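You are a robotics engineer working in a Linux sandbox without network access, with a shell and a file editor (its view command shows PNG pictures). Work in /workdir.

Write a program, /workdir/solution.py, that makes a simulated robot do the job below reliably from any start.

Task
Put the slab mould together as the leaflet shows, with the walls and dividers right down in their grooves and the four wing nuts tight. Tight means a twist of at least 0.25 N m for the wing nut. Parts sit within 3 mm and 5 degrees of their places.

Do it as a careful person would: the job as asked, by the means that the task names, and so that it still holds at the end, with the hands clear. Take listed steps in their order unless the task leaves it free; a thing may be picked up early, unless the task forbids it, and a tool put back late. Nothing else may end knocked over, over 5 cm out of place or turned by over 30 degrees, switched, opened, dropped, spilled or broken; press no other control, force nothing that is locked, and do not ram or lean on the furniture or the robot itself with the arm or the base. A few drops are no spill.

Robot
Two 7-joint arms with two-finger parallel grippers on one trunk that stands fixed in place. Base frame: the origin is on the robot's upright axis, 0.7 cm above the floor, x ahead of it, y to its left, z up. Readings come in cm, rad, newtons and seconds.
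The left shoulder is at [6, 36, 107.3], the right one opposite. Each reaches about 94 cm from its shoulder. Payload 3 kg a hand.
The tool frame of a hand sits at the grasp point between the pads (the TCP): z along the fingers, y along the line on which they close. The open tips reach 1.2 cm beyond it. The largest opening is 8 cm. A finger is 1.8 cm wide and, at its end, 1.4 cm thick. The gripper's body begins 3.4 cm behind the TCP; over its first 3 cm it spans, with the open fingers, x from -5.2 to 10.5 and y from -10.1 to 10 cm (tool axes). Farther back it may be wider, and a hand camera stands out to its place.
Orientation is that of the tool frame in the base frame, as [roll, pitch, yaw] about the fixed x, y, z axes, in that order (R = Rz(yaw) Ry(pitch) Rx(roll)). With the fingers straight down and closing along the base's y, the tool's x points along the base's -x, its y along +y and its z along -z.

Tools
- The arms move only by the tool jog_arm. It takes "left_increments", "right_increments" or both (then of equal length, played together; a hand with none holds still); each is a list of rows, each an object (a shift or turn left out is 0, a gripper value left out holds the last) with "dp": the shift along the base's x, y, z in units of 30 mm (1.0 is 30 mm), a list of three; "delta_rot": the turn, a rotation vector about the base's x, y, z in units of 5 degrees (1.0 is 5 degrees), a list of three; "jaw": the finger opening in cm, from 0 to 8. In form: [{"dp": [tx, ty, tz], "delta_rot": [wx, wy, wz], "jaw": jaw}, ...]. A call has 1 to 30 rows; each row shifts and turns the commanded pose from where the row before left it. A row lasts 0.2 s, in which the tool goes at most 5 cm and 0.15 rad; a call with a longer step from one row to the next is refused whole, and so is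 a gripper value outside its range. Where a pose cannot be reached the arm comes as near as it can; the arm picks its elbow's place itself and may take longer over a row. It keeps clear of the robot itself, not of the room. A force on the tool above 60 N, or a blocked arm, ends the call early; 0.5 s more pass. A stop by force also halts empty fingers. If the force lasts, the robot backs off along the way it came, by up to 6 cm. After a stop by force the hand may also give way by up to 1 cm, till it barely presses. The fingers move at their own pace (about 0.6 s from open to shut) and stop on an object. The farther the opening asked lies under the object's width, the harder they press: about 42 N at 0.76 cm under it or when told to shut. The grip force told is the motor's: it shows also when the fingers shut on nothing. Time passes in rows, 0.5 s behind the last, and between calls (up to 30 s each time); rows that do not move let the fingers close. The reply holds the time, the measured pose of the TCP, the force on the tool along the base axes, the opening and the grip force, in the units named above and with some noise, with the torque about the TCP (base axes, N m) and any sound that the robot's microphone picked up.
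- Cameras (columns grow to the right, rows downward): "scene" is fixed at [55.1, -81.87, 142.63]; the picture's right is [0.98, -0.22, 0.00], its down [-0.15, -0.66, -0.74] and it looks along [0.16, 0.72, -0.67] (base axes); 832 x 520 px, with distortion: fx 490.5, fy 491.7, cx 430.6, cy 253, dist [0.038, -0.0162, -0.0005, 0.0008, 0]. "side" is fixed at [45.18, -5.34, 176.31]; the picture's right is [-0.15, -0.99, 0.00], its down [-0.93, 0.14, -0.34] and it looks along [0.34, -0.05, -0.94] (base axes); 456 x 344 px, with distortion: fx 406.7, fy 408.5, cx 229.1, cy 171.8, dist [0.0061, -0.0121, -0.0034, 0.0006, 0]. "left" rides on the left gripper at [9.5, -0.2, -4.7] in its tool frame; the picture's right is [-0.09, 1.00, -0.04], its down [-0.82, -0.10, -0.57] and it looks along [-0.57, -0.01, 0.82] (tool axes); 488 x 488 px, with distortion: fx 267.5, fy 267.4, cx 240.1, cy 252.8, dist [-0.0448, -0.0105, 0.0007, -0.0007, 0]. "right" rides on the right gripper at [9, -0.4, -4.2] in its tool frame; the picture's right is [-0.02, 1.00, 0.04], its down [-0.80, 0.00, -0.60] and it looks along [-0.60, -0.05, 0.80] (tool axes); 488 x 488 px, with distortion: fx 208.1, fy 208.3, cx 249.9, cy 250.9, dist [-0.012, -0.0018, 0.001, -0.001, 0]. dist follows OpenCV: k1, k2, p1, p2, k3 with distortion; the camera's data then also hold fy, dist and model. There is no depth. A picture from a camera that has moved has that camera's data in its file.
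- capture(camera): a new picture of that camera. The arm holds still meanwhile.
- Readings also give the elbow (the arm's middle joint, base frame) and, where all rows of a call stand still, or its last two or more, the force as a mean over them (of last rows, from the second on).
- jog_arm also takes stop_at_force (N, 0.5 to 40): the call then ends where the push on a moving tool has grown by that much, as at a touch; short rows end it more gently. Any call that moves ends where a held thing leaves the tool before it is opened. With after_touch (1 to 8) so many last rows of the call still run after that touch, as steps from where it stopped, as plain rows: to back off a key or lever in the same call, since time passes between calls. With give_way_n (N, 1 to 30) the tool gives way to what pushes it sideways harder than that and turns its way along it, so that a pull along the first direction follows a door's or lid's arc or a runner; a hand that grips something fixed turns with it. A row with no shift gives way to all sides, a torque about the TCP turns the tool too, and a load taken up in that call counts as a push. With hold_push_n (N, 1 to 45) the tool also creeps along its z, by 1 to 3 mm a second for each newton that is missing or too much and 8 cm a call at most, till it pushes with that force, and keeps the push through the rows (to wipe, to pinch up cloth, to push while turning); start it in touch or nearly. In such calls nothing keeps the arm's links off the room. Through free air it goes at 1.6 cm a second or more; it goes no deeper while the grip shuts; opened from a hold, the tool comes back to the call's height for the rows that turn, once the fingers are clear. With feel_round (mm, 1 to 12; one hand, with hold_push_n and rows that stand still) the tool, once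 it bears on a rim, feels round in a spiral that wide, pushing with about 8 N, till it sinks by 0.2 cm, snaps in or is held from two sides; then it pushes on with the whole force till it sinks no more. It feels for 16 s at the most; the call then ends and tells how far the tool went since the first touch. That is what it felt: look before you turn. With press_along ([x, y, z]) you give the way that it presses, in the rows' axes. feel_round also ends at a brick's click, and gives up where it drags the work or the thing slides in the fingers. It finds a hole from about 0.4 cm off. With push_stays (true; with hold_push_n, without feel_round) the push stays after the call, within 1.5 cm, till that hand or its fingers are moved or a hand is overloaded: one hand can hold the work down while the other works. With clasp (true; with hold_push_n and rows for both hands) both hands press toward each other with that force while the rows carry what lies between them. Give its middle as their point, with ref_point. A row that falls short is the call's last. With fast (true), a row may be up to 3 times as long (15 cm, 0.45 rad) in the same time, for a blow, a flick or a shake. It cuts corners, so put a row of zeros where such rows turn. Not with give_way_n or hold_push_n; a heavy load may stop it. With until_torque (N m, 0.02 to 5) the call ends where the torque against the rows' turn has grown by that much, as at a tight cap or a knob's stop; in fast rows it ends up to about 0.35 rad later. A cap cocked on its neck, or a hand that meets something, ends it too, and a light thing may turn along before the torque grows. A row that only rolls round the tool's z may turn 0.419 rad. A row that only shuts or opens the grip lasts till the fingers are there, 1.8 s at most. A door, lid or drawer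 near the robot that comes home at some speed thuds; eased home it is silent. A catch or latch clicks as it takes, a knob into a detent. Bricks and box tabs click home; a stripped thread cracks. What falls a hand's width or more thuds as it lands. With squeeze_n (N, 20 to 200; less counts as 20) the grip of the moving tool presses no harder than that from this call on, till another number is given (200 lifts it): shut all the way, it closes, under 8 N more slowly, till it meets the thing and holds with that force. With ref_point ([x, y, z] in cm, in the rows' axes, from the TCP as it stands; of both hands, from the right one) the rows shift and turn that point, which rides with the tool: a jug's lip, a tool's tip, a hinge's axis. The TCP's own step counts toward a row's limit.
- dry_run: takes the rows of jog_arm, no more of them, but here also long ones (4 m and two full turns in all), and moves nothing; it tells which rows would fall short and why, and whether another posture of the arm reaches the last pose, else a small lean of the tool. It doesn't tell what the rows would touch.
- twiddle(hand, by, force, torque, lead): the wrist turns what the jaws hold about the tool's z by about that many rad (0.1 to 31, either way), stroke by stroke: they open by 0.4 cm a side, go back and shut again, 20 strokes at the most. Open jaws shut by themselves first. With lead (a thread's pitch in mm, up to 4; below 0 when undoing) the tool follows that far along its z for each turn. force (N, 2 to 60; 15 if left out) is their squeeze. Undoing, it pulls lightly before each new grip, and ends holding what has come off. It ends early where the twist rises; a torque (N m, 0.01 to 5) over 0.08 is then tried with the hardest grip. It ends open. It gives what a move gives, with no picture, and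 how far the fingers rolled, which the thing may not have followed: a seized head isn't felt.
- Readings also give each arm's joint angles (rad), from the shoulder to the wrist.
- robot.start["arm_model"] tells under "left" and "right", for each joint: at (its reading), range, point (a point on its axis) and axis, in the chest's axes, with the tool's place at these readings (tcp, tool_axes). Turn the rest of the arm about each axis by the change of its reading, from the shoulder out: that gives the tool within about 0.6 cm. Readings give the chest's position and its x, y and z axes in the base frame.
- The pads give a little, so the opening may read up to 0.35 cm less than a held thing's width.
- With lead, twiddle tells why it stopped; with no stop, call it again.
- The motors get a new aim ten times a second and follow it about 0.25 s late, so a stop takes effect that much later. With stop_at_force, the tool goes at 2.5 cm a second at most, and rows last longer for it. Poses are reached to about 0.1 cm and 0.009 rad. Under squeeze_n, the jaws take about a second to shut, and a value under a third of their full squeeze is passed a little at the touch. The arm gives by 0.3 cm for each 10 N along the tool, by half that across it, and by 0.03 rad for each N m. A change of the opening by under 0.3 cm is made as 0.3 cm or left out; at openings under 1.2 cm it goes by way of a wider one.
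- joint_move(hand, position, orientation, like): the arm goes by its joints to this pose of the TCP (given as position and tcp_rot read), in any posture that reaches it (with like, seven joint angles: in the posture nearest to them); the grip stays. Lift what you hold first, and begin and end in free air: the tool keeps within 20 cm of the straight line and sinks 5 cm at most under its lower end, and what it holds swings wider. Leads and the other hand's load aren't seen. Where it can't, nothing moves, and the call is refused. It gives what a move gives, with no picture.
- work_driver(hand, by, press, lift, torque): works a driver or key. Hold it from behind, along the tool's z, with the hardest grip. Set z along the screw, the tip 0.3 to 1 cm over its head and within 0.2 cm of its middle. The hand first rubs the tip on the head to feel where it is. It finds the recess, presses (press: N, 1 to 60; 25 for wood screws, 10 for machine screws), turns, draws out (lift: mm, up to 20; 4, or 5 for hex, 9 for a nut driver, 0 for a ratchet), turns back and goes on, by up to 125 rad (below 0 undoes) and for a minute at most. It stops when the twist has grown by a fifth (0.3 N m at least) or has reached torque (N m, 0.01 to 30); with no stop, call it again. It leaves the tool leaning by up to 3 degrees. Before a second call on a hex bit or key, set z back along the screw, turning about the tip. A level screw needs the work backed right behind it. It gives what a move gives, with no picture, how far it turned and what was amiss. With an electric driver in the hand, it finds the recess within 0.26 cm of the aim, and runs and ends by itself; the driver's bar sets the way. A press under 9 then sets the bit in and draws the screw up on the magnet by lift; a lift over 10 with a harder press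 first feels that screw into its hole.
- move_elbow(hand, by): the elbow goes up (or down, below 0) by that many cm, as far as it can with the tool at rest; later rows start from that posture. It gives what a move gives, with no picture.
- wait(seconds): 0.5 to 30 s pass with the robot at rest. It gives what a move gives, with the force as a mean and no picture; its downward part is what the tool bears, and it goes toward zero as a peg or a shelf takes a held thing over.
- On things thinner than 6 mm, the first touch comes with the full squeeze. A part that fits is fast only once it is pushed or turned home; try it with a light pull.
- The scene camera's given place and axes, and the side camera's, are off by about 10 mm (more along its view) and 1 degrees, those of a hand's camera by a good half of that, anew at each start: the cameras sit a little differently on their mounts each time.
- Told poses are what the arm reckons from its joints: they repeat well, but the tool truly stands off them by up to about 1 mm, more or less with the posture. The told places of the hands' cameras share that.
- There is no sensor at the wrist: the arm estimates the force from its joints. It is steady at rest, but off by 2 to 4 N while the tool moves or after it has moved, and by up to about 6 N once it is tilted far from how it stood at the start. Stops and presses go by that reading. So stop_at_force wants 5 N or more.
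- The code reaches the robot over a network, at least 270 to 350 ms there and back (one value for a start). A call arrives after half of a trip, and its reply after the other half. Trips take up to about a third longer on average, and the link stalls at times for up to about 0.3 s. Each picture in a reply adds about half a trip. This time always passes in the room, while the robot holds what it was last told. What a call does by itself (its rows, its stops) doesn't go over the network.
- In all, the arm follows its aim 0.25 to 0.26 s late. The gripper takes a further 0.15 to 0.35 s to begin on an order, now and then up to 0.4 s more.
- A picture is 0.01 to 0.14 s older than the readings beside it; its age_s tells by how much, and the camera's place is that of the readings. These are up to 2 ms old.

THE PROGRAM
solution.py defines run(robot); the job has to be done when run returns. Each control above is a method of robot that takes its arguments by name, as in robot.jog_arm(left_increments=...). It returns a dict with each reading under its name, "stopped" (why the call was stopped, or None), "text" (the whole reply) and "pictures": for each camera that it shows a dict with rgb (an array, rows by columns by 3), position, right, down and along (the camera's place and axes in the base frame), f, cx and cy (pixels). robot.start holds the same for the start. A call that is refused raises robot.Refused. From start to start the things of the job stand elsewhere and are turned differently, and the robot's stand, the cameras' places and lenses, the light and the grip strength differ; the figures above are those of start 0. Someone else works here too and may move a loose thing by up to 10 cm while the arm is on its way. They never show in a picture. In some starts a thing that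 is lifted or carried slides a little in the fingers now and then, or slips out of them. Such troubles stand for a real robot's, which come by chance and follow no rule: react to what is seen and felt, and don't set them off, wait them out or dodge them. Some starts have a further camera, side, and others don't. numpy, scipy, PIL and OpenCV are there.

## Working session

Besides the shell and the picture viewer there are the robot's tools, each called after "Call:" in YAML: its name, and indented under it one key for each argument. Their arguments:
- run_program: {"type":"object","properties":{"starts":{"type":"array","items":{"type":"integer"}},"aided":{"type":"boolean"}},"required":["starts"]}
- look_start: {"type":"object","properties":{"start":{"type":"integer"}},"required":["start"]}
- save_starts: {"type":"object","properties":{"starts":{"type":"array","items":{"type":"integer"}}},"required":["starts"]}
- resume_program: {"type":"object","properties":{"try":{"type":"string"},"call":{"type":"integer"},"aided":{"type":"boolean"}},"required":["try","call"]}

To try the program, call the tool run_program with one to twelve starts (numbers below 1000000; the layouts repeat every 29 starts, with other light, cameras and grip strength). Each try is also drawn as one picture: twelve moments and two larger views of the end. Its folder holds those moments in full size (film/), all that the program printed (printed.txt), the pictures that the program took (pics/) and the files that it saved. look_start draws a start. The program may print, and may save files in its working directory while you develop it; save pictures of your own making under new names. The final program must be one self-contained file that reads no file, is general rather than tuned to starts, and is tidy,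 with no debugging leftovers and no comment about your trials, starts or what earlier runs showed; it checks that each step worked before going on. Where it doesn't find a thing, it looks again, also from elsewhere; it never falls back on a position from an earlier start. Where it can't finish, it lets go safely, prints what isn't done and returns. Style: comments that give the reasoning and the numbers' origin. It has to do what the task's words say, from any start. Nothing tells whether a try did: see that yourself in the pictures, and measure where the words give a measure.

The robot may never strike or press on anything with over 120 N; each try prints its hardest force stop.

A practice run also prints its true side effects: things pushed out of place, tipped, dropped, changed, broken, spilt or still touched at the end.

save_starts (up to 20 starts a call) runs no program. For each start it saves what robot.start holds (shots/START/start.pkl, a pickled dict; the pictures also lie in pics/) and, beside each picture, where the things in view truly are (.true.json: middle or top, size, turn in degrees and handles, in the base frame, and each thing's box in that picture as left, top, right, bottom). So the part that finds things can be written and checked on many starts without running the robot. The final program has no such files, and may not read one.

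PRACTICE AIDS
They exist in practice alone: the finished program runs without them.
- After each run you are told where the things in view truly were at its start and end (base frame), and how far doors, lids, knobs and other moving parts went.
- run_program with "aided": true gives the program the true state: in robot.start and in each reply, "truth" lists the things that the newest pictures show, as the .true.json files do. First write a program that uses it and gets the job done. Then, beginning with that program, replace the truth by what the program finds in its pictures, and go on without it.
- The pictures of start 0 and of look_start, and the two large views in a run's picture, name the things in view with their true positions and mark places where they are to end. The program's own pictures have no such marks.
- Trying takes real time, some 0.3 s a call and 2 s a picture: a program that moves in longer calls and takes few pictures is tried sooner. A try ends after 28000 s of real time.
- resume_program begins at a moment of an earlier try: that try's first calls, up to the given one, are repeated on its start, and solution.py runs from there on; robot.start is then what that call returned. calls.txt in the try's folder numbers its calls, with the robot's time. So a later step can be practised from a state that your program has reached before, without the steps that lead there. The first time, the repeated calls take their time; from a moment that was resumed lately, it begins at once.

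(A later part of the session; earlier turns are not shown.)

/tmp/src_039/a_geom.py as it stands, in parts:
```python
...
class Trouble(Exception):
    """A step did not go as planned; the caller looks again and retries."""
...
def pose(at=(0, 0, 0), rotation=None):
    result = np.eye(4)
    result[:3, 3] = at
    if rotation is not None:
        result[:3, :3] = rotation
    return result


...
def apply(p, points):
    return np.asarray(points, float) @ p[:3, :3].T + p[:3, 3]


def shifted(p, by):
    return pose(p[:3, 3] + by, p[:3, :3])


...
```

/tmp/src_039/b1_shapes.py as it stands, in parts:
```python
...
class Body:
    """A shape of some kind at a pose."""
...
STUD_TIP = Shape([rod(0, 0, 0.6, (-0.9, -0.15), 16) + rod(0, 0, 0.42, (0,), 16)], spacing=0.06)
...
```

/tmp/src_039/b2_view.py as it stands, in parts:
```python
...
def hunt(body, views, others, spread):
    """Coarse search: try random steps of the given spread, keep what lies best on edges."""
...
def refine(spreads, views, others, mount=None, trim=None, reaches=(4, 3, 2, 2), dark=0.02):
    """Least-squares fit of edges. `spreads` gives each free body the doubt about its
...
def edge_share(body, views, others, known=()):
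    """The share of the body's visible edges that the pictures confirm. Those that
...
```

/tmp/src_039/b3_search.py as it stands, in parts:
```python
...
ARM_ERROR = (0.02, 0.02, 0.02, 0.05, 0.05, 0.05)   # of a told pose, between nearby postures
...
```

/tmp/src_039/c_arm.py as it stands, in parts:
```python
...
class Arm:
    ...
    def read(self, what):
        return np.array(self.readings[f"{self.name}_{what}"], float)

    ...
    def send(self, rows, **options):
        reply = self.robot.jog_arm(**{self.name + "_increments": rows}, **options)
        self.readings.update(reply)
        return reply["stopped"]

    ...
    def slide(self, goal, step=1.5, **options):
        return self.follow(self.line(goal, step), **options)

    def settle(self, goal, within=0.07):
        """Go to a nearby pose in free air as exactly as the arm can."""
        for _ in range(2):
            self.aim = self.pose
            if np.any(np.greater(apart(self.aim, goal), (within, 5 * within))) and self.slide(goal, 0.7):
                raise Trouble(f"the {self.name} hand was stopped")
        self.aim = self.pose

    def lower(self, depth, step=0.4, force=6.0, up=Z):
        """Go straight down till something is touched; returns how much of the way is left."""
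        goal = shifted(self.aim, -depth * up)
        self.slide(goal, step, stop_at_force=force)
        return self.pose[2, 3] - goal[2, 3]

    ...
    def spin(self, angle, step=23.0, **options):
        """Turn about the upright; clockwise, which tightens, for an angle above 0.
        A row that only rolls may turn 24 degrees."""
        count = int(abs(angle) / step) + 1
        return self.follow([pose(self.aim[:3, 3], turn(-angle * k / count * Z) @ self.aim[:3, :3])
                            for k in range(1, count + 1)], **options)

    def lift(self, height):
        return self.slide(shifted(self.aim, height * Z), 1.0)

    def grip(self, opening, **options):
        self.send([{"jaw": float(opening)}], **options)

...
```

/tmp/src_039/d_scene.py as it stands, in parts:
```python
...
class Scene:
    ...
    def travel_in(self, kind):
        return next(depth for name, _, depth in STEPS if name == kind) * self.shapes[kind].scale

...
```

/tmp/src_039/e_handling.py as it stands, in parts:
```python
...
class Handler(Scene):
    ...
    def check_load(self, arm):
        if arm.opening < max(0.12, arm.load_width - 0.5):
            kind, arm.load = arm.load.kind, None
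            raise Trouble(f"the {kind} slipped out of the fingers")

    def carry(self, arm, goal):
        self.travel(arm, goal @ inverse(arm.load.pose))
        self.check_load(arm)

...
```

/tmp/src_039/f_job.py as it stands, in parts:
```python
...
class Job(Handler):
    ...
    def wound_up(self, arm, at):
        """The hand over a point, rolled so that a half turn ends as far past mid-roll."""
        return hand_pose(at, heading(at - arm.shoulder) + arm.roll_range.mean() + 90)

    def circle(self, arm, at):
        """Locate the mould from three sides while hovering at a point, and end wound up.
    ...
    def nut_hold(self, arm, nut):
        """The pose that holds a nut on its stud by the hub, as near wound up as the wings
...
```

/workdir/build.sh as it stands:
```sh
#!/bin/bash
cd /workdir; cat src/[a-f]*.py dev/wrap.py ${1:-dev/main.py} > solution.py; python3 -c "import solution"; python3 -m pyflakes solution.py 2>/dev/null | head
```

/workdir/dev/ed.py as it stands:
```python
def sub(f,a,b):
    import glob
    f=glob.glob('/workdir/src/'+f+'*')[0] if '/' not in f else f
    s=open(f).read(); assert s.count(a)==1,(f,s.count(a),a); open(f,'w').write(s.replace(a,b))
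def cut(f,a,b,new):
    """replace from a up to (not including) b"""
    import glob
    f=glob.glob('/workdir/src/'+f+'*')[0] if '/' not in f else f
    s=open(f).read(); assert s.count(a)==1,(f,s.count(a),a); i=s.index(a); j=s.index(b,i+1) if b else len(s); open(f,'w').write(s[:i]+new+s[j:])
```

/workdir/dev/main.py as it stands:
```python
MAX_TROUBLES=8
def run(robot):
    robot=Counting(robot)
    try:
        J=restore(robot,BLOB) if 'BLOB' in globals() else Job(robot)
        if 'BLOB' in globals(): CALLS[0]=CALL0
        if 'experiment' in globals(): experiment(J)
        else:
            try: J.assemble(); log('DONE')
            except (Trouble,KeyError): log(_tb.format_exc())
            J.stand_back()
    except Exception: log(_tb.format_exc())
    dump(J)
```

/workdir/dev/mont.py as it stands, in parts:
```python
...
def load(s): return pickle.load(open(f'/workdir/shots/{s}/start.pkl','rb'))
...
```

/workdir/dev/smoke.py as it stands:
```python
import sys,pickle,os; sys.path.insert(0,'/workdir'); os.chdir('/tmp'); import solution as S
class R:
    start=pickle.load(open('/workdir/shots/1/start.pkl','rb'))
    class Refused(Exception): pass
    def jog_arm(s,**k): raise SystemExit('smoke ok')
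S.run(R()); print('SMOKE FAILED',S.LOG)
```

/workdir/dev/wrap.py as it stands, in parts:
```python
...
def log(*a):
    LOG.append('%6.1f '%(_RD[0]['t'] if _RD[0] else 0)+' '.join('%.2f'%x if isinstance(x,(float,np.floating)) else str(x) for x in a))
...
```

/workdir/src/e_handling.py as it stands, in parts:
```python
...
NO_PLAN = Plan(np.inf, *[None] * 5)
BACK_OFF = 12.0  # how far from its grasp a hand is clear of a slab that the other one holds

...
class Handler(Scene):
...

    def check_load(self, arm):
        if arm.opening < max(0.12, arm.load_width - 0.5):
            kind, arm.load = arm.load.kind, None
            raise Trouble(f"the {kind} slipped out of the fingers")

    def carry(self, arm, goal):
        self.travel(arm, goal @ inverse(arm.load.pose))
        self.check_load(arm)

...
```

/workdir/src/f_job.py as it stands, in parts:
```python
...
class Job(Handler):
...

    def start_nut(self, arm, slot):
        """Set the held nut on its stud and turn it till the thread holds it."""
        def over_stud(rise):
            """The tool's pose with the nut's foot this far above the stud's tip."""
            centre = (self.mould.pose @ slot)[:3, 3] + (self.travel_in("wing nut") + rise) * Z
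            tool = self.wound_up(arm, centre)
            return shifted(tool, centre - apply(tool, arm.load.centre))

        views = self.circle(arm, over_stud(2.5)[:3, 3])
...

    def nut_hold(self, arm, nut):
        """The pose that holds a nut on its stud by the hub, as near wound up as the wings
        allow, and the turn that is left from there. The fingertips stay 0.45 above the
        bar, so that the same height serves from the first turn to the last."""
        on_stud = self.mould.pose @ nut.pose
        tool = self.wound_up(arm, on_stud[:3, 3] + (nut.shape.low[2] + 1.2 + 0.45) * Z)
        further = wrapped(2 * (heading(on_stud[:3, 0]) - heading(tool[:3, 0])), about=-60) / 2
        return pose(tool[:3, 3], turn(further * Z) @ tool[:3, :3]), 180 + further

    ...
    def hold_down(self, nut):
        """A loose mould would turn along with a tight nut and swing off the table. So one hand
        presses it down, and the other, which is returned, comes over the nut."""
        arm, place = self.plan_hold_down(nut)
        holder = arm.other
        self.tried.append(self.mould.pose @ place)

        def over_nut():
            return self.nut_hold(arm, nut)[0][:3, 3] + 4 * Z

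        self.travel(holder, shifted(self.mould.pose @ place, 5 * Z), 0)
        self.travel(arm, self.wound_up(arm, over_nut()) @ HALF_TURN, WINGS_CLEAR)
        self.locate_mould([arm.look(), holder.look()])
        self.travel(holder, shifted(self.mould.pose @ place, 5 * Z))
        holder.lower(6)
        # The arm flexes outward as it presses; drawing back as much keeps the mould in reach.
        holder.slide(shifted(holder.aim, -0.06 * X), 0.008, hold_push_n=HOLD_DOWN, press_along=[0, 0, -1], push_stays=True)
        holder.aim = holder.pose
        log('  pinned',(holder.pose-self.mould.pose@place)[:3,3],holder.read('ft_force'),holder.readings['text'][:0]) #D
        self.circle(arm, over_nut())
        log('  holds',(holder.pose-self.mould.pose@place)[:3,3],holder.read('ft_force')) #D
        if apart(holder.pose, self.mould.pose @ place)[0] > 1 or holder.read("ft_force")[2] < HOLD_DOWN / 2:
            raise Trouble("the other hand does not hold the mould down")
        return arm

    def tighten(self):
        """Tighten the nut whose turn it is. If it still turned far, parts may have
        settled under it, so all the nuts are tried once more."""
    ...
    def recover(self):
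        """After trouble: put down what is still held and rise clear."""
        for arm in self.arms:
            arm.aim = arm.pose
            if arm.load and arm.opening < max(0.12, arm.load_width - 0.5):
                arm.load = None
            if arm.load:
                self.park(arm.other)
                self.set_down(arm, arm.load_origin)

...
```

```bash
cd /workdir && cp -r src /tmp/src_040 && cat > /tmp/e.py <<'EOF'
exec(open('dev/ed.py').read())
cut('e_','    def check_load(self, arm):','    def carry(','''    def check_load(self, arm):
        if arm.opening < max(EMPTY, arm.load_width - 0.5):
            raise Trouble(f"the {arm.load.kind} slipped in the fingers")

''')
sub('e_','''BACK_OFF = 12.0  # how far''','''EMPTY = 0.12     # the fingers hold nothing under this opening; the thinnest parts read 0.3
BACK_OFF = 12.0  # how far''')
sub('f_','''            if arm.load and arm.opening < max(0.12, arm.load_width - 0.5):
                arm.load = None
''','''            if arm.load:   # a part that has slipped may still hang on by a thinner place
                arm.grip(0.0)
                arm.load, arm.load_width = arm.load if arm.opening > EMPTY else None, arm.opening
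''')
cut('f_','    def start_nut(self, arm, slot):','    def nut_hold(','''    def find_stud(self, arm, slot, hover):
        """Locate the mould from over a stud. The bar, which fills
        these pictures, has play; the stud itself has the last word."""
        views = self.circle(arm, hover)
        self.check_load(arm)
        tip = apply(self.mould.pose, (*slot[:2, 3], self.shapes["base"].high[2]))
        stud = Body("stud", STUD_TIP, pose(tip))
        hunt(stud, views, [], (0.1, 0.1, 0.03, 0, 0, 0))
        refine({stud: (0.2, 0.2, 0.05, 0, 0, 0)}, views, [], trim=ARM_ERROR, reaches=(3, 2, 2))
        log('  stud',stud.centre-tip,edge_share(stud, views, [])) #D
        if edge_share(stud, views, []) > 0.45:
            self.mould.pose = shifted(self.mould.pose, (stud.centre - tip).clip(-0.25, 0.25) * (1, 1, 0))

    def thread_holds(self, arm, weightless):
        """Whether the held nut stands a light pull, given the upward force read in free air. That
        reading drifts by up to 3.5 N, and from about 7 N on the mould's corner would come up."""
        arm.aim = pressed = arm.pose
        for rise in (0.6, 0.9, 1.2):   # the first 0.4 or so only take the push away
            arm.slide(shifted(pressed, rise * Z), 0.1, stop_at_force=20)
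            pull = weightless - arm.read("ft_force")[2]
            log('  pulled',rise,arm.pose[2,3]-pressed[2,3],pull,arm.opening) #D
            if pull > 3.7:
                break
        self.check_load(arm)
        arm.slide(shifted(pressed, 0.4 * Z), 0.1, stop_at_force=20)
        return pull > 3.7

    def start_nut(self, arm, slot):
        """Set the held nut on its stud and turn it till the thread holds it."""
        def over_stud(rise):
            """The tool's pose with the nut's foot this far above the stud's tip."""
            centre = (self.mould.pose @ slot)[:3, 3] + (self.travel_in("wing nut") + rise) * Z
            tool = self.wound_up(arm, centre)
            return shifted(tool, centre - apply(tool, arm.load.centre))

        for feel in (0, 3, 0, 5):   # mm within which the hand feels round for the stud
            self.find_stud(arm, slot, over_stud(2.5)[:3, 3])
            arm.settle(over_stud(0.5))
            weightless = arm.read("ft_force")[2]
            arm.lower(1.2, 0.15, 5.0)
            log('  on stud',arm.pose[2,3]-over_stud(0)[2,3],arm.read('ft_force')) #D
            if feel:
                arm.send([{}] * 2, hold_push_n=8, feel_round=feel)
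                arm.aim = arm.pose
                log('  felt',arm.pose[:3,3]-over_stud(0)[:3,3],arm.readings['text'][-400:]) #D
            arm.spin(180, hold_push_n=6)
            log('  turned',arm.pose[2,3]-over_stud(0)[2,3],arm.read('ft_force'),arm.read('wrist_torque'),arm.opening) #D
            if self.thread_holds(arm, weightless):
                return
            arm.spin(-180)   # before rising, in case it has taken after all
            arm.lift(1.5)
        raise Trouble("the nut does not take the thread")

''')
sub('f_','''            raise Trouble("the other hand does not hold the mould down")
        return arm
''','''            raise Trouble("the other hand does not hold the mould down")
        # From above, a camera misjudges heights by up to 0.3; the arms agree to about 0.1.
        self.mould.pose = shifted(self.mould.pose, 0.8 * (holder.pose - self.mould.pose @ place)[2, 3] * Z)
        return arm
''')
EOF
python3 /tmp/e.py && ./build.sh && OMP_NUM_THREADS=1 python3 dev/smoke.py | tail -3; cat resume.sh; grep -n "stud\|pulled\|turned\|CHECK\|checkpoint\|TROUBLE\|pick " runs/040_start322/log.txt | tail -42 | cut -c1-170
```

```text
#!/bin/bash
# resume.sh RUN CALL [experiment.py]
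cd /workdir; ./build.sh; python3 - <<E
import pickle
N=pickle.load(open('runs/$1/shots.pkl','rb'))[1]
open('solution.py','a').write('\nCALL0=$2\nBLOB='+repr(N['cp'][$2])+'\n')
E
[ -n "$3" ] && cat $3 >> solution.py; python3 -c "import solution"; ls -la solution.py
296: 979.7   turned -0.16 [ 1.  -2.6  3.8] [-0.02  0.23  0.14] 1.32
297: 981.7   pulled 0.01 [-0.6 -2.8 -4. ] 1.32
305:1051.5 CHECKPOINT 450 ('wing nut',) cpu 127
309:1069.5 pick left wing nut [71.4 21.4 75.7] y-76 tilt0 off [0.   0.   0.37] open 2.87 cost 1.71
313:1088.8   stud [-0.04  0.21 -0.09] 0.71
315:1095.2   on stud -0.28 [ 0.4 -0.7 -3. ]
316:1098.2   turned -0.35 [-3.9  0.8  7.1] [0.01 0.33 0.09] 1.34
317:1100.2   pulled 0.18 [-0.4  0.  -3.4] 1.34
321:1117.5 TROUBLE the fingers missed the nut's hub
322:1124.9 CHECKPOINT 484 ('wing nut',) cpu 130
336:1244.0 pick left wing nut [73.9 15.8 75.9] y-138 tilt10 off [0.14 0.81 0.3 ] open 4.93 cost 3.81
342:1277.0 CHECKPOINT 545 ('wing nut',) cpu 148
352:1382.9 pick left wing nut [71.8 22.7 75.8] y-20 tilt0 off [0.   0.   0.37] open 2.87 cost 1.71
357:1407.0   stud [ 0.04 -0.01 -0.05] 0.69
359:1413.0   on stud -0.16 [ 2.  -2.2 -6.1]
360:1416.1   turned -0.48 [-11.8   5.    7.9] [-0.09  0.26  0.15] 1.32
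361:1418.1   pulled 0.30 [-2.6 -1.  -2.8] 1.32
369:1482.0 CHECKPOINT 633 ('wing nut',) cpu 165
383:1600.7 pick left wing nut [64.9 14.3 76. ] y-50 tilt30 off [0.16 0.95 0.3 ] open 3.93 cost 13.92
389:1632.0 CHECKPOINT 693 ('wing nut',) cpu 183
399:1736.4 pick left wing nut [72.4 21.8 75.7] y-51 tilt0 off [0.   0.   0.37] open 2.87 cost 1.71
403:1756.8   stud [0.09 0.07 0.02] 0.71
405:1762.8   on stud -0.19 [-1.1 -2.3 -2.7]
406:1765.8   turned -0.26 [-11.1   0.6   4.9] [0.02 0.24 0.12] 1.32
407:1767.9   pulled 0.00 [-6.8 -1.8 -5.8] 1.32
415:1835.2 CHECKPOINT 780 ('wing nut',) cpu 200
423:1921.8 TROUBLE no wing nut is to be seen
424:1921.8 CHECKPOINT 818 ('wing nut',) cpu 214
430:2013.7 TROUBLE no wing nut is to be seen
431:2013.7 CHECKPOINT 852 ('wing nut',) cpu 228
437:2105.7 TROUBLE no wing nut is to be seen
438:2105.7 CHECKPOINT 886 ('wing nut',) cpu 241
445:2200.7 TROUBLE no wing nut is to be seen
446:2200.7 CHECKPOINT 922 ('wing nut',) cpu 256
453:2295.9 TROUBLE no wing nut is to be seen
454:2295.9 CHECKPOINT 958 ('wing nut',) cpu 271
461:2391.5 TROUBLE no wing nut is to be seen
462:2391.5 CHECKPOINT 994 ('wing nut',) cpu 285
469:2485.0 TROUBLE no wing nut is to be seen
470:2485.0 CHECKPOINT 1029 ('wing nut',) cpu 301
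476:2578.6 TROUBLE no wing nut is to be seen
500:    if self.troubles>MAX_TROUBLES: raise KeyError('too many troubles') #Dsmoke ok
```

```bash
cd /workdir && grep -n "CHECK\|TROUBLE\|pick " runs/040_start324/log.txt | grep -B4 -m1 TROUBLE | cut -c1-170; cat dev/main.py; cat dev/x10.py; ./resume.sh 040_start322 450 dev/x10.py
```

```text
304:1079.9 CHECKPOINT 448 ('wing nut',) cpu 121
311:1109.0 pick left wing nut [65.4 17.8 75. ] y124 tilt40 off [0.02 0.99 0.3 ] open 3.93 cost 14.29
317:1148.6 CHECKPOINT 474 ('wing nut',) cpu 125
321:1165.0 pick left wing nut [64.7 25.4 75.3] y-26 tilt0 off [0.   0.   0.43] open 2.79 cost 1.71
325:1190.1 TROUBLE the wing nut slipped out of the fingers
MAX_TROUBLES=8
def run(robot):
    robot=Counting(robot)
    try:
        J=restore(robot,BLOB) if 'BLOB' in globals() else Job(robot)
        if 'BLOB' in globals(): CALLS[0]=CALL0
        if 'experiment' in globals(): experiment(J)
        else:
            try: J.assemble(); log('DONE')
            except (Trouble,KeyError): log(_tb.format_exc())
            J.stand_back()
    except Exception: log(_tb.format_exc())
    dump(J)
def experiment(J):
    n=len(J.placed)
    J.persist(J.next_step,lambda:len(J.placed)>n,5)
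-rw-r--r-- 1 agent agent 373749 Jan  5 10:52 solution.py
```

Call:
resume_program:
  try: "040_start322"
  call: 450

```text
start 322: the program ran to its end; ended at 1173 s after 56 calls; force stops 0; side effects: none; picture: runs/041_start322/film.png
truly, at the start (base frame, cm): slab mould base middle [77.9, -3.8, 78.2], turned -175.0 degrees; long mould wall middle [75.5, 34.1, 77.0], turned -166.0 degrees; short mould wall middle [83.7, 25.5, 77.0], turned -166.0 degrees; long white divider middle [72.3, -25.3, 76.7], turned -165.0 degrees; short blue divider middle [74.4, -33.3, 76.7], turned -166.0 degrees; clamp bar middle [75.5, -41.5, 74.9], turned -169.0 degrees; long mould wall middle [76.7, 29.3, 77.0], turned -166.0 degrees; short mould wall middle [84.9, 20.8, 77.0], turned 14.0 degrees; long white divider middle [74.8, -28.4, 76.7], turned -170.0 degrees; short blue divider middle [75.4, -37.2, 76.7], turned -165.0 degrees; clamp bar middle [85.9, -43.3, 74.9], turned -167.0 degrees; wing nut middle [71.3, 21.4, 75.3], turned 105.0 degrees; wing nut middle [73.5, 15.6, 75.0], turned 132.0 degrees; wing nut middle [67.3, 23.4, 75.3], turned -107.0 degrees; wing nut middle [64.7, 14.5, 75.0], turned 41.0 degrees; wall board middle [77.4, 26.5, 74.6], turned -76.0 degrees
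truly, at the end (base frame, cm): slab mould base middle [66.1, -5.7, 78.2], turned -165.0 degrees; long mould wall middle [68.2, -13.5, 77.9], turned 15.0 degrees; short mould wall middle [76.7, -2.9, 77.9], turned 105.0 degrees; long white divider middle [65.4, -3.3, 78.2], turned -165.0 degrees; short blue divider middle [62.7, -6.7, 78.2], turned -75.0 degrees; clamp bar middle [55.4, -8.5, 81.3], turned -75.0 degrees; long mould wall middle [64.0, 2.1, 77.9], turned -165.0 degrees; short mould wall middle [55.4, -8.6, 77.9], turned -75.0 degrees; long white divider middle [66.8, -8.3, 78.2], turned -165.0 degrees; short blue divider middle [69.5, -4.9, 78.2], turned -75.0 degrees; clamp bar middle [76.7, -2.8, 81.3], turned -75.0 degrees; wing nut middle [52.8, 1.2, 83.3], turned -167.0 degrees; wing nut middle [73.6, 15.5, 75.0], turned 132.0 degrees; wing nut middle [58.0, -18.3, 83.3], turned 8.0 degrees; wing nut middle [64.6, 14.5, 75.0], turned 41.0 degrees; wall board middle [77.4, 26.5, 74.6], turned -76.0 degrees
```

```bash
cd /workdir && cut -c1-220 runs/041_start322/log.txt | head -40; ./resume.sh 040_start324 474 dev/x10.py
```

```text
   0.0 CHECKPOINT 450 ('wing nut',) cpu 1
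1069.7 board [ 0.   -0.06] 0.00 [0.68, 0.63, 0.58] [77.4  26.56]
1069.7 update [('wing nu', 1.0), ('wing nu', 1.0), ('wing nu', 1.0)]
1069.7 nut fit 0.81 (array([ 0.05,  0.05, -0.11]), array([0., 0., 1.]))
1069.7 pick left wing nut [71.4 21.5 75.7] y-76 tilt0 off [0.   0.   0.37] open 2.87 cost 1.71
1074.7   there 1.00 opening 2.88
1079.0   left 0.05 grip 1.32 span 1.47 dz 0.10 [-0.2  0.  -1.5]
1089.5 mould [ 0.02  0.04 -0.02] [0.67, 0.62] 0.67 tilt [ 0.15 -0.17] 0.00
1089.5   stud [-0.03  0.2  -0.08] 0.77
1095.8   STOP left stopped in row 7 (left hand): the force on the tool changed by as much as was asked; the commanded pose now lies on the row's line [ 1.7 -0.1 -2.8] 
1095.8   on stud -0.26 [ 1.7 -0.1 -2.8]
1098.8   turned -0.52 [-12.5   3.8   7.5] [-0.09  0.09  0.09] 1.32
1100.9   pulled 0.60 0.19 1.00 1.32
1102.5   pulled 0.90 0.19 5.80 1.32
1116.0   stroke 181 of 180 [-0.01 -0.05 -0.1 ] 1.34 1.34 [ 0.2 -0.7 -1.5] [0.14 0.02 0.12]
1125.0   stroke 360 of 180 [-0.09 -0.03 -0.07] 1.34 1.34 [ 0.8  0.7 -4.5] [-0.14  0.24  0.12]
1134.2   stroke 541 of 180 [-0.08 -0.03 -0.05] 1.34 1.34 [ 0.4 -0.3 -3.6] [ 0.08  0.11 -0.05]
1142.6   stroke 721 of 180 [-0.09 -0.06 -0.11] 1.34 1.34 [-0.7  1.7 -3. ] [-0.08  0.09  0.03]
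1150.8   stroke 901 of 180 [-0.1  -0.06 -0.04] 1.32 1.32 [-3.6  0.1 -2.1] [-0.07  0.09  0.12]
1160.2   stroke 1080 of 179 [-0.08 -0.04 -0.06] 1.32 1.32 [ 0.6 -0.9 -2.3] [0.03 0.06 0.13]
1169.3   stroke 1261 of 180 [-0.11 -0.05 -0.04] 1.32 1.32 [-4.3 -0.1 -2.1] [0.09 0.09 0.19]
-rw-r--r-- 1 agent agent 374770 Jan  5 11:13 solution.py
```

Call:
resume_program:
  try: "040_start324"
  call: 474

```text
start 324: the program ran to its end; ended at 1221 s after 34 calls; force stops 4, the hardest at 89 N; side effects: slab nut1 is still touched; picture: runs/042_start324/film.png
truly, at the start (base frame, cm): slab mould base middle [75.2, -1.2, 77.6], turned -78.0 degrees; long mould wall middle [70.7, 37.2, 76.5], turned 177.0 degrees; short mould wall middle [75.8, 27.3, 76.5], turned 177.0 degrees; long white divider middle [74.4, -22.4, 76.2], turned -161.0 degrees; short blue divider middle [76.9, -29.8, 76.2], turned -161.0 degrees; clamp bar middle [77.8, -37.1, 74.5], turned -162.0 degrees; long mould wall middle [70.5, 32.6, 76.5], turned 177.0 degrees; short mould wall middle [75.5, 22.7, 76.5], turned -3.0 degrees; long white divider middle [74.8, -28.1, 76.2], turned -160.0 degrees; short blue divider middle [77.7, -32.4, 76.2], turned -162.0 degrees; clamp bar middle [79.3, -40.9, 74.5], turned -165.0 degrees; wing nut middle [64.0, 25.2, 74.9], turned -62.0 degrees; wing nut middle [65.6, 17.6, 73.9], turned -145.0 degrees; wing nut middle [52.6, 24.3, 73.9], turned -55.0 degrees; wing nut middle [56.1, 16.5, 73.9], turned -156.0 degrees; wall board middle [70.3, 29.9, 74.2], turned -93.0 degrees
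truly, at the end (base frame, cm): slab mould base middle [65.2, 12.9, 78.9], turned -55.0 degrees; long mould wall middle [71.5, 17.3, 79.1], turned 125.0 degrees; short mould wall middle [71.2, 4.4, 78.7], turned 35.0 degrees; long white divider middle [67.2, 14.3, 79.0], turned -55.0 degrees; short blue divider middle [67.1, 10.2, 78.9], turned -145.0 degrees; clamp bar middle [59.1, 21.4, 81.8], turned -145.0 degrees; long mould wall middle [58.9, 8.6, 78.3], turned -55.0 degrees; short mould wall middle [59.2, 21.5, 78.6], turned -145.0 degrees; long white divider middle [63.3, 11.6, 78.8], turned -55.0 degrees; short blue divider middle [63.3, 15.7, 78.9], turned -145.0 degrees; clamp bar middle [71.0, 4.3, 81.9], turned -145.0 degrees; wing nut middle [63.1, -1.2, 83.2], turned 26.0 degrees; wing nut middle [66.8, 26.8, 84.5], turned -25.0 degrees; wing nut middle [52.6, 24.3, 73.9], turned -55.0 degrees; wing nut middle [57.7, 17.5, 73.9], turned -159.0 degrees; wall board middle [70.6, 29.5, 74.2], turned -93.0 degrees
Trying again: the wing nut slipped in the fingers
Trying again: the left hand did not arrive: stopped in row 23 (left hand): the force on the tool passed its limit at 89 N (the readings are from after the stop); the commanded pose is now the measured one
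Trying again: the left hand did not arrive: stopped in row 5 (left hand): the force on the tool passed its limit at 84 N (the readings are from after the stop); the commanded pose is now the measured one
Trying again: the left hand did not arrive: stopped in row 6 (left hand): the force on the tool passed its limit at 72 N (the readings are from after the stop); the commanded pose is now the measured one
Trying again: the left hand did not arrive: stopped in row 6 (left hand): the force on the tool passed its limit at 85 N (the readings are from after the stop); the commanded pose is now the measured one
```

```bash
cd /workdir && cut -c1-220 runs/042_start324/log.txt | head -22; echo; sed -n 317,332p runs/040_start324/log.txt | cut -c1-220
```

```text
   0.0 CHECKPOINT 474 ('wing nut',) cpu 1
1165.2 board [-0.04  0.04] 0.00 [0.5, 0.45, 0.4] [70.37 29.74]
1165.2 update [('wing nu', 0.97), ('wing nu', 1.0), ('wing nu', 1.0)]
1165.2 nut fit 0.72 (array([ 0.03,  0.04, -0.14]), array([0., 0., 1.]))
1165.2 pick left wing nut [64.7 25.4 75.3] y-26 tilt0 off [0.   0.   0.43] open 2.79 cost 1.71
1174.0   there 1.00 opening 2.75
1178.4   left -0.01 grip 1.23 span 1.39 dz -0.00 [-1.7  1.8 -0.8]
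1190.1 mould [-0.03 -0.04 -0.05] [0.64, 0.59] 0.66
1190.1   stud [-0.01  0.03 -0.01] 0.77
1196.0   STOP left stopped in row 3 (left hand): the force on the tool changed by as much as was asked; the commanded pose now lies on the row's line [-0.6  0.8 -2.1] 
1196.0   on stud 0.49 [-0.6  0.8 -2.1]
1199.0   turned 0.46 [-2.3  3.3  3.6] [-0.26  0.04  0.15] 0.29
1201.1   pulled 0.60 0.00 2.60 0.29
1202.8   pulled 0.90 0.18 5.30 0.29
1202.8 TROUBLE the wing nut slipped in the fingers
1202.8 CHECKPOINT 499 ('wing nut',) cpu 5
1211.1   STOP left stopped in row 23 (left hand): the force on the tool passed its limit at 89 N (the readings are from after the stop); the commande [-4.4  0.5  7.4] 
1211.1 TROUBLE the left hand did not arrive: stopped in row 23 (left hand): the force on the tool passed its limit at 89 N (the readings are from after the stop); the commanded pose is now the measured one
1211.1 CHECKPOINT 502 ('wing nut',) cpu 5
1214.1   STOP left stopped in row 5 (left hand): the force on the tool passed its limit at 84 N (the readings are from after the stop); the commanded [-0.4  3.  -1.8] 
1214.1 TROUBLE the left hand did not arrive: stopped in row 5 (left hand): the force on the tool passed its limit at 84 N (the readings are from after the stop); the commanded pose is now the measured one
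1214.1 CHECKPOINT 504 ('wing nut',) cpu 5

1148.6 CHECKPOINT 474 ('wing nut',) cpu 125
1165.0 board [-0.04  0.02] 0.00 [0.51, 0.46, 0.41] [70.35 29.74]
1165.0 update [('wing nu', 1.0), ('wing nu', 1.0), ('wing nu', 1.0)]
1165.0 nut fit 0.72 (array([ 0.03,  0.04, -0.12]), array([0., 0., 1.]))
1165.0 pick left wing nut [64.7 25.4 75.3] y-26 tilt0 off [0.   0.   0.43] open 2.79 cost 1.71
1173.8   there 1.00 opening 2.75
1178.3   left -0.02 grip 1.20 span 1.39 dz 0.04 [-0.7  0.  -1. ]
1190.1 mould [-0.03 -0.05 -0.06] [0.63, 0.58] 0.67
1190.1 TROUBLE the wing nut slipped out of the fingers
1190.1   elbow left 3.20 0.39 2
1200.6 CHECKPOINT 496 ('wing nut',) cpu 128
1206.9   STOP left None [-2.   0.3 -1.8] ['heard: thud, thud']
1217.2   elbow left 1.12 0.15 1
1236.9   elbow left 0.79 0.40 1
1288.5 mould [ 0.01 -0.03  0.04] [0.7, 0.65] 0.73
1288.5 board [ 0.09 -0.  ] 0.20 [0.57, 0.52, 0.47] [70.35 29.65]
```

View /workdir/runs/042_start324/film.png

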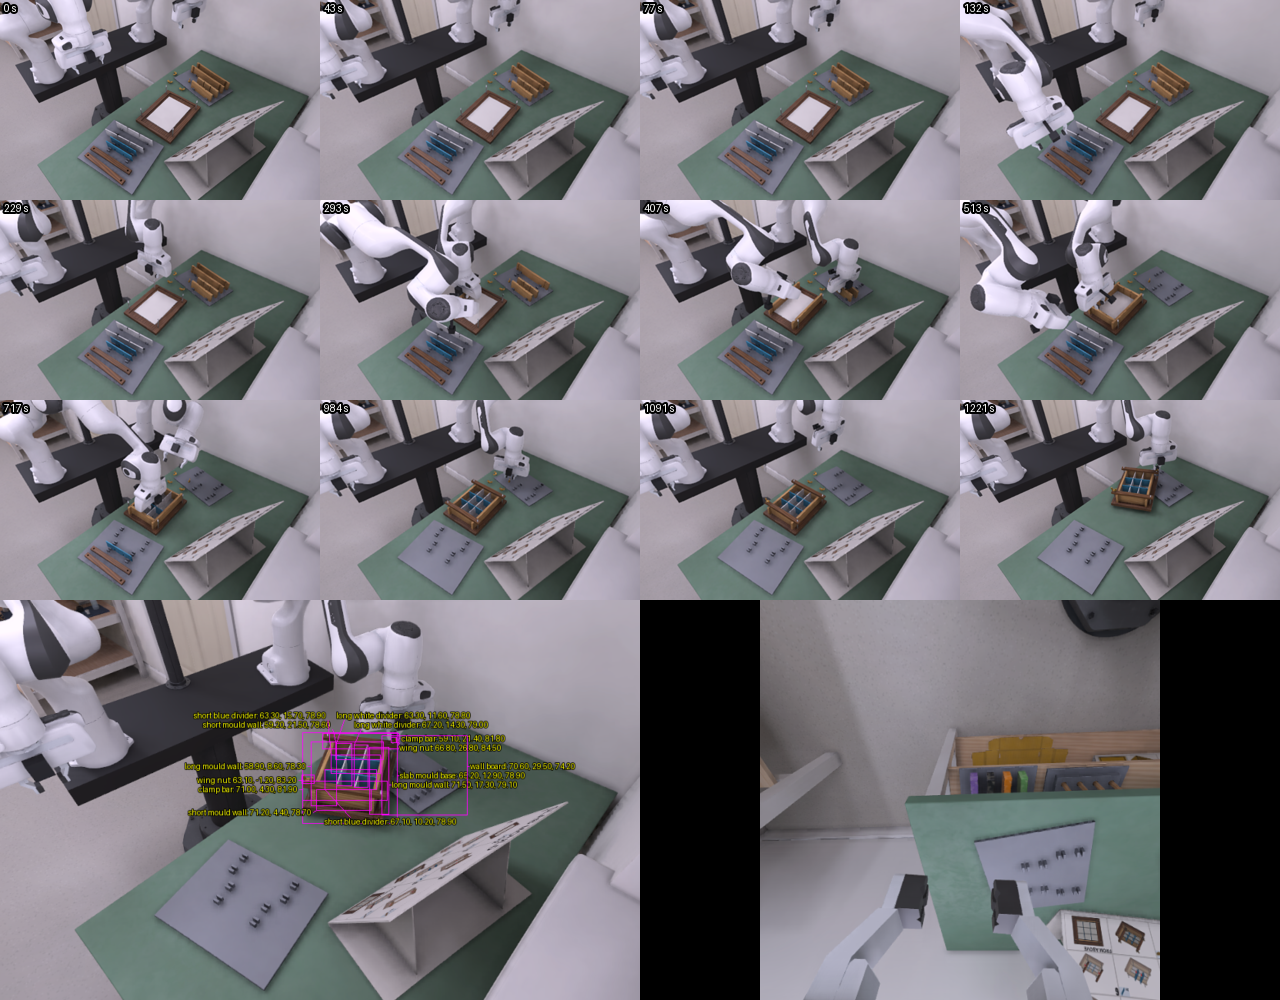

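```bash
cd /workdir && cat > /tmp/e.py <<'EOF'
exec(open('dev/ed.py').read())
sub('f_','''            pull = weightless - arm.read("ft_force")[2]
            log('  pulled',rise,arm.pose[2,3]-pressed[2,3],pull,arm.opening) #D
            if pull > 3.7:
                break
        self.check_load(arm)
        arm.slide(shifted(pressed, 0.4 * Z), 0.1, stop_at_force=20)
        return pull > 3.7
''','''            holds = weightless - arm.read("ft_force")[2] > 3.7 or arm.opening < EMPTY
            log('  pulled',rise,arm.pose[2,3]-pressed[2,3],weightless-arm.read('ft_force')[2],arm.opening) #D
            if holds:
                break
        arm.slide(shifted(pressed, 0.4 * Z), 0.1, stop_at_force=20)
        return holds
''')
EOF
python3 /tmp/e.py && grep -n "def thread_holds" -A16 src/f_job.py && ./resume.sh 040_start324 474 dev/x10.py
```

```text
422:    def thread_holds(self, arm, weightless):
423-        """Whether the held nut stands a light pull, given the upward force read in free air. That
424-        reading drifts by up to 3.5 N, and from about 7 N on the mould's corner would come up."""
425-        arm.aim = pressed = arm.pose
426-        for rise in (0.6, 0.9, 1.2):   # the first 0.4 or so only take the push away
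427-            arm.slide(shifted(pressed, rise * Z), 0.1, stop_at_force=20)
428-            holds = weightless - arm.read("ft_force")[2] > 3.7 or arm.opening < EMPTY
429-            log('  pulled',rise,arm.pose[2,3]-pressed[2,3],weightless-arm.read('ft_force')[2],arm.opening) #D
430-            if holds:
431-                break
432-        arm.slide(shifted(pressed, 0.4 * Z), 0.1, stop_at_force=20)
433-        return holds
434-
435-    def start_nut(self, arm, slot):
436-        """Set the held nut on its stud and turn it till the thread holds it."""
437-        def over_stud(rise):
438-            """The tool's pose with the nut's foot this far above the stud's tip."""
-rw-r--r-- 1 agent agent 374791 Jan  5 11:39 solution.py
```

Call:
resume_program:
  try: "040_start324"
  call: 474

```text
start 324: the program ran to its end; ended at 1412 s after 112 calls; force stops 0; side effects: none; picture: runs/043_start324/film.png
truly, at the start (base frame, cm): slab mould base middle [75.2, -1.2, 77.6], turned -78.0 degrees; long mould wall middle [70.7, 37.2, 76.5], turned 177.0 degrees; short mould wall middle [75.8, 27.3, 76.5], turned 177.0 degrees; long white divider middle [74.4, -22.4, 76.2], turned -161.0 degrees; short blue divider middle [76.9, -29.8, 76.2], turned -161.0 degrees; clamp bar middle [77.8, -37.1, 74.5], turned -162.0 degrees; long mould wall middle [70.5, 32.6, 76.5], turned 177.0 degrees; short mould wall middle [75.5, 22.7, 76.5], turned -3.0 degrees; long white divider middle [74.8, -28.1, 76.2], turned -160.0 degrees; short blue divider middle [77.7, -32.4, 76.2], turned -162.0 degrees; clamp bar middle [79.3, -40.9, 74.5], turned -165.0 degrees; wing nut middle [64.0, 25.2, 74.9], turned -62.0 degrees; wing nut middle [65.6, 17.6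, 73.9], turned -145.0 degrees; wing nut middle [52.6, 24.3, 73.9], turned -55.0 degrees; wing nut middle [56.1, 16.5, 73.9], turned -156.0 degrees; wall board middle [70.3, 29.9, 74.2], turned -93.0 degrees
truly, at the end (base frame, cm): slab mould base middle [67.2, -3.5, 77.6], turned -78.0 degrees; long mould wall middle [74.7, -2.0, 77.4], turned 102.0 degrees; short mould wall middle [69.3, -13.7, 77.4], turned 12.0 degrees; long white divider middle [69.6, -3.0, 77.6], turned -78.0 degrees; short blue divider middle [67.9, -6.8, 77.6], turned -169.0 degrees; clamp bar middle [65.1, 6.7, 80.6], turned -168.0 degrees; long mould wall middle [59.7, -5.1, 77.4], turned -78.0 degrees; short mould wall middle [65.1, 6.7, 77.4], turned -168.0 degrees; long white divider middle [64.8, -4.0, 77.6], turned -78.0 degrees; short blue divider middle [66.5, -0.3, 77.6], turned -169.0 degrees; clamp bar middle [69.3, -13.7, 80.6], turned -169.0 degrees; wing nut middle [60.0, -15.6, 82.4], turned 3.0 degrees; wing nut middle [74.5, 8.6, 82.4], turned 25.0 degrees; wing nut middle [52.6, 24.3, 73.9], turned -55.0 degrees; wing nut middle [56.1, 16.5, 73.9], turned -156.0 degrees; wall board middle [70.3, 29.8, 74.2], turned -93.0 degrees
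Trying again: the left hand did not arrive: stopped in row 10 (left hand): the held thing left the tool; the commanded pose is now the measured one
```

```bash
cd /workdir; cut -c1-200 runs/043_start324/log.txt | grep -v "stroke\|elbow" | head -50
```

```text
   0.0 CHECKPOINT 474 ('wing nut',) cpu 0
1165.4 board [-0.05  0.04] 0.10 [0.49, 0.44, 0.39] [70.37 29.75]
1165.4 update [('wing nu', 0.93), ('wing nu', 0.96), ('wing nu', 1.0)]
1165.4 nut fit 0.73 (array([ 0.02,  0.05, -0.14]), array([0., 0., 1.]))
1165.4 pick left wing nut [64.7 25.4 75.3] y-26 tilt0 off [0.   0.   0.43] open 2.79 cost 1.71
1174.9   there 1.00 opening 2.75
1179.3   left 0.02 grip 1.23 span 1.39 dz -0.01 [-0.8  1.5 -1.2]
1183.4   STOP left stopped in row 10 (left hand): the held thing left the tool; the commanded pose is now the measured one [-0.8  1.7 -1.6] ['heard: thud']
1183.4 TROUBLE the left hand did not arrive: stopped in row 10 (left hand): the held thing left the tool; the commanded pose is now the measured one
1183.4 CHECKPOINT 488 ('wing nut',) cpu 3
1272.5 mould [-0.02 -0.08 -0.02] [0.72, 0.67] 0.75
1272.5 board [ 0.09 -0.02] 0.20 [0.58, 0.53, 0.48] [70.35 29.66]
1272.5 board [ 0.02 -0.03] 0.10 [0.71, 0.66, 0.61] [ 77.41 -31.32]
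1272.5 update [('wing nu', 1.0), ('wing nu', 1.0)]
1272.5   found wing nut (array([66.33, 22.73, 74.86]), -44, array([0., 0., 1.]))
1304.7 board [-0.05 -0.02] 0.10 [0.51, 0.46, 0.41] [70.33 29.7 ]
1304.7 update [('wing nu', 0.87), ('wing nu', 0.96), ('wing nu', 1.0)]
1304.7 nut fit 0.73 (array([-0.01, -0.02,  0.06]), array([0., 0., 1.]))
1304.7 pick left wing nut [66.3 22.7 75.3] y-44 tilt0 off [0.   0.   0.43] open 2.79 cost 1.71
1312.8   there 1.00 opening 2.76
1317.4   left 0.01 grip 1.23 span 1.39 dz -0.05 [-1.2 -0.2 -1.9]
1328.5 mould [-0.    0.03 -0.04] [0.67, 0.62] 0.68
1328.5   stud [ 0.    0.03 -0.01] 0.82
1334.9   STOP left stopped in row 6 (left hand): the force on the tool changed by as much as was asked; the commanded pose now lies on the row's line [-2.6  0.8 -1.3] 
1334.9   on stud 0.05 [-2.6  0.8 -1.3]
1338.0   turned -0.25 [-5.3  1.4  5.1] [-0.18  0.26  0.21] 1.23
1340.1   pulled 0.60 0.00 0.30 1.23
1341.8   pulled 0.90 0.18 6.80 1.23
```

```bash
cd /workdir && cat > /tmp/e.py <<'EOF'
exec(open('dev/ed.py').read())
sub('f_','''        """Whether the held nut stands a light pull, given the upward force read in free air. That
        reading drifts by up to 3.5 N, and from about 7 N on the mould's corner would come up."""
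''','''        """Whether the nut stays on its stud under a light pull, given the upward force read in free
        air. That reading drifts by up to 3.5 N; from about 7 N on the mould's corner would come up."""
''')
EOF
python3 /tmp/e.py && ./resume.sh 040_start324 474 dev/x10.py
```

```text
-rw-r--r-- 1 agent agent 374799 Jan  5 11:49 solution.py
```

Call:
resume_program:
  try: "040_start324"
  call: 474

```text
start 324: the program ran to its end; ended at 1268 s after 55 calls; force stops 0; side effects: none; picture: runs/044_start324/film.png
truly, at the start (base frame, cm): slab mould base middle [75.2, -1.2, 77.6], turned -78.0 degrees; long mould wall middle [70.7, 37.2, 76.5], turned 177.0 degrees; short mould wall middle [75.8, 27.3, 76.5], turned 177.0 degrees; long white divider middle [74.4, -22.4, 76.2], turned -161.0 degrees; short blue divider middle [76.9, -29.8, 76.2], turned -161.0 degrees; clamp bar middle [77.8, -37.1, 74.5], turned -162.0 degrees; long mould wall middle [70.5, 32.6, 76.5], turned 177.0 degrees; short mould wall middle [75.5, 22.7, 76.5], turned -3.0 degrees; long white divider middle [74.8, -28.1, 76.2], turned -160.0 degrees; short blue divider middle [77.7, -32.4, 76.2], turned -162.0 degrees; clamp bar middle [79.3, -40.9, 74.5], turned -165.0 degrees; wing nut middle [64.0, 25.2, 74.9], turned -62.0 degrees; wing nut middle [65.6, 17.6, 73.9], turned -145.0 degrees; wing nut middle [52.6, 24.3, 73.9], turned -55.0 degrees; wing nut middle [56.1, 16.5, 73.9], turned -156.0 degrees; wall board middle [70.3, 29.9, 74.2], turned -93.0 degrees
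truly, at the end (base frame, cm): slab mould base middle [67.4, -3.6, 77.6], turned -78.0 degrees; long mould wall middle [74.8, -2.1, 77.4], turned 102.0 degrees; short mould wall middle [69.5, -13.8, 77.4], turned 12.0 degrees; long white divider middle [69.7, -3.1, 77.6], turned -78.0 degrees; short blue divider middle [68.0, -6.8, 77.6], turned -168.0 degrees; clamp bar middle [65.3, 6.6, 80.6], turned -169.0 degrees; long mould wall middle [59.9, -5.2, 77.4], turned -78.0 degrees; short mould wall middle [65.3, 6.6, 77.4], turned -168.0 degrees; long white divider middle [65.0, -4.1, 77.6], turned -78.0 degrees; short blue divider middle [66.7, -0.4, 77.6], turned -169.0 degrees; clamp bar middle [69.5, -13.8, 80.6], turned -168.0 degrees; wing nut middle [60.1, -15.7, 82.4], turned 3.0 degrees; wing nut middle [74.6, 8.5, 82.4], turned 27.0 degrees; wing nut middle [52.6, 24.3, 73.9], turned -55.0 degrees; wing nut middle [56.1, 16.5, 73.9], turned -156.0 degrees; wall board middle [70.3, 29.8, 74.2], turned -93.0 degrees
```

```bash
cd /workdir; cut -c1-160 runs/044_start324/log.txt | grep -v "stroke\|elbow" | sed -n 7,20p
```

```text
1175.9   left 0.02 grip 1.23 span 1.39 dz -0.00 [-1.4  1.8  0.2]
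1187.5 mould [-0.04 -0.06 -0.06] [0.66, 0.61] 0.67
1187.5   stud [ 0.01  0.04 -0.01] 0.79
1194.4   STOP left stopped in row 9 (left hand): the force on the tool changed by as much as was asked; the commanded pose now lies on the row's line [-0.6 -0.3
1194.4   on stud -0.22 [-0.6 -0.3 -1.2]
1197.5   turned -0.26 [-5.2  3.   5.2] [-0.21 -0.1   0.11] 1.23
1199.6   pulled 0.60 0.01 4.80 1.23
```

Call:
resume_program:
  try: "040_start324"
  call: 474

```text
start 324: the program ran to its end; ended at 1271 s after 55 calls; force stops 0; side effects: none; picture: runs/045_start324/film.png
truly, at the start (base frame, cm): slab mould base middle [75.2, -1.2, 77.6], turned -78.0 degrees; long mould wall middle [70.7, 37.2, 76.5], turned 177.0 degrees; short mould wall middle [75.8, 27.3, 76.5], turned 177.0 degrees; long white divider middle [74.4, -22.4, 76.2], turned -161.0 degrees; short blue divider middle [76.9, -29.8, 76.2], turned -161.0 degrees; clamp bar middle [77.8, -37.1, 74.5], turned -162.0 degrees; long mould wall middle [70.5, 32.6, 76.5], turned 177.0 degrees; short mould wall middle [75.5, 22.7, 76.5], turned -3.0 degrees; long white divider middle [74.8, -28.1, 76.2], turned -160.0 degrees; short blue divider middle [77.7, -32.4, 76.2], turned -162.0 degrees; clamp bar middle [79.3, -40.9, 74.5], turned -165.0 degrees; wing nut middle [64.0, 25.2, 74.9], turned -62.0 degrees; wing nut middle [65.6, 17.6, 73.9], turned -145.0 degrees; wing nut middle [52.6, 24.3, 73.9], turned -55.0 degrees; wing nut middle [56.1, 16.5, 73.9], turned -156.0 degrees; wall board middle [70.3, 29.9, 74.2], turned -93.0 degrees
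truly, at the end (base frame, cm): slab mould base middle [67.3, -3.6, 77.6], turned -78.0 degrees; long mould wall middle [74.8, -2.0, 77.4], turned 102.0 degrees; short mould wall middle [69.4, -13.8, 77.4], turned 12.0 degrees; long white divider middle [69.7, -3.1, 77.6], turned -79.0 degrees; short blue divider middle [68.1, -6.8, 77.6], turned -169.0 degrees; clamp bar middle [65.2, 6.6, 80.6], turned -168.0 degrees; long mould wall middle [59.8, -5.1, 77.4], turned -78.0 degrees; short mould wall middle [65.3, 6.7, 77.4], turned -168.0 degrees; long white divider middle [65.1, -4.1, 77.6], turned -79.0 degrees; short blue divider middle [66.7, -0.4, 77.6], turned -168.0 degrees; clamp bar middle [69.4, -13.8, 80.6], turned -168.0 degrees; wing nut middle [60.1, -15.7, 82.4], turned 3.0 degrees; wing nut middle [74.5, 8.5, 82.4], turned 25.0 degrees; wing nut middle [52.6, 24.3, 73.9], turned -55.0 degrees; wing nut middle [56.1, 16.5, 73.9], turned -156.0 degrees; wall board middle [70.3, 29.8, 74.2], turned -93.0 degrees
```

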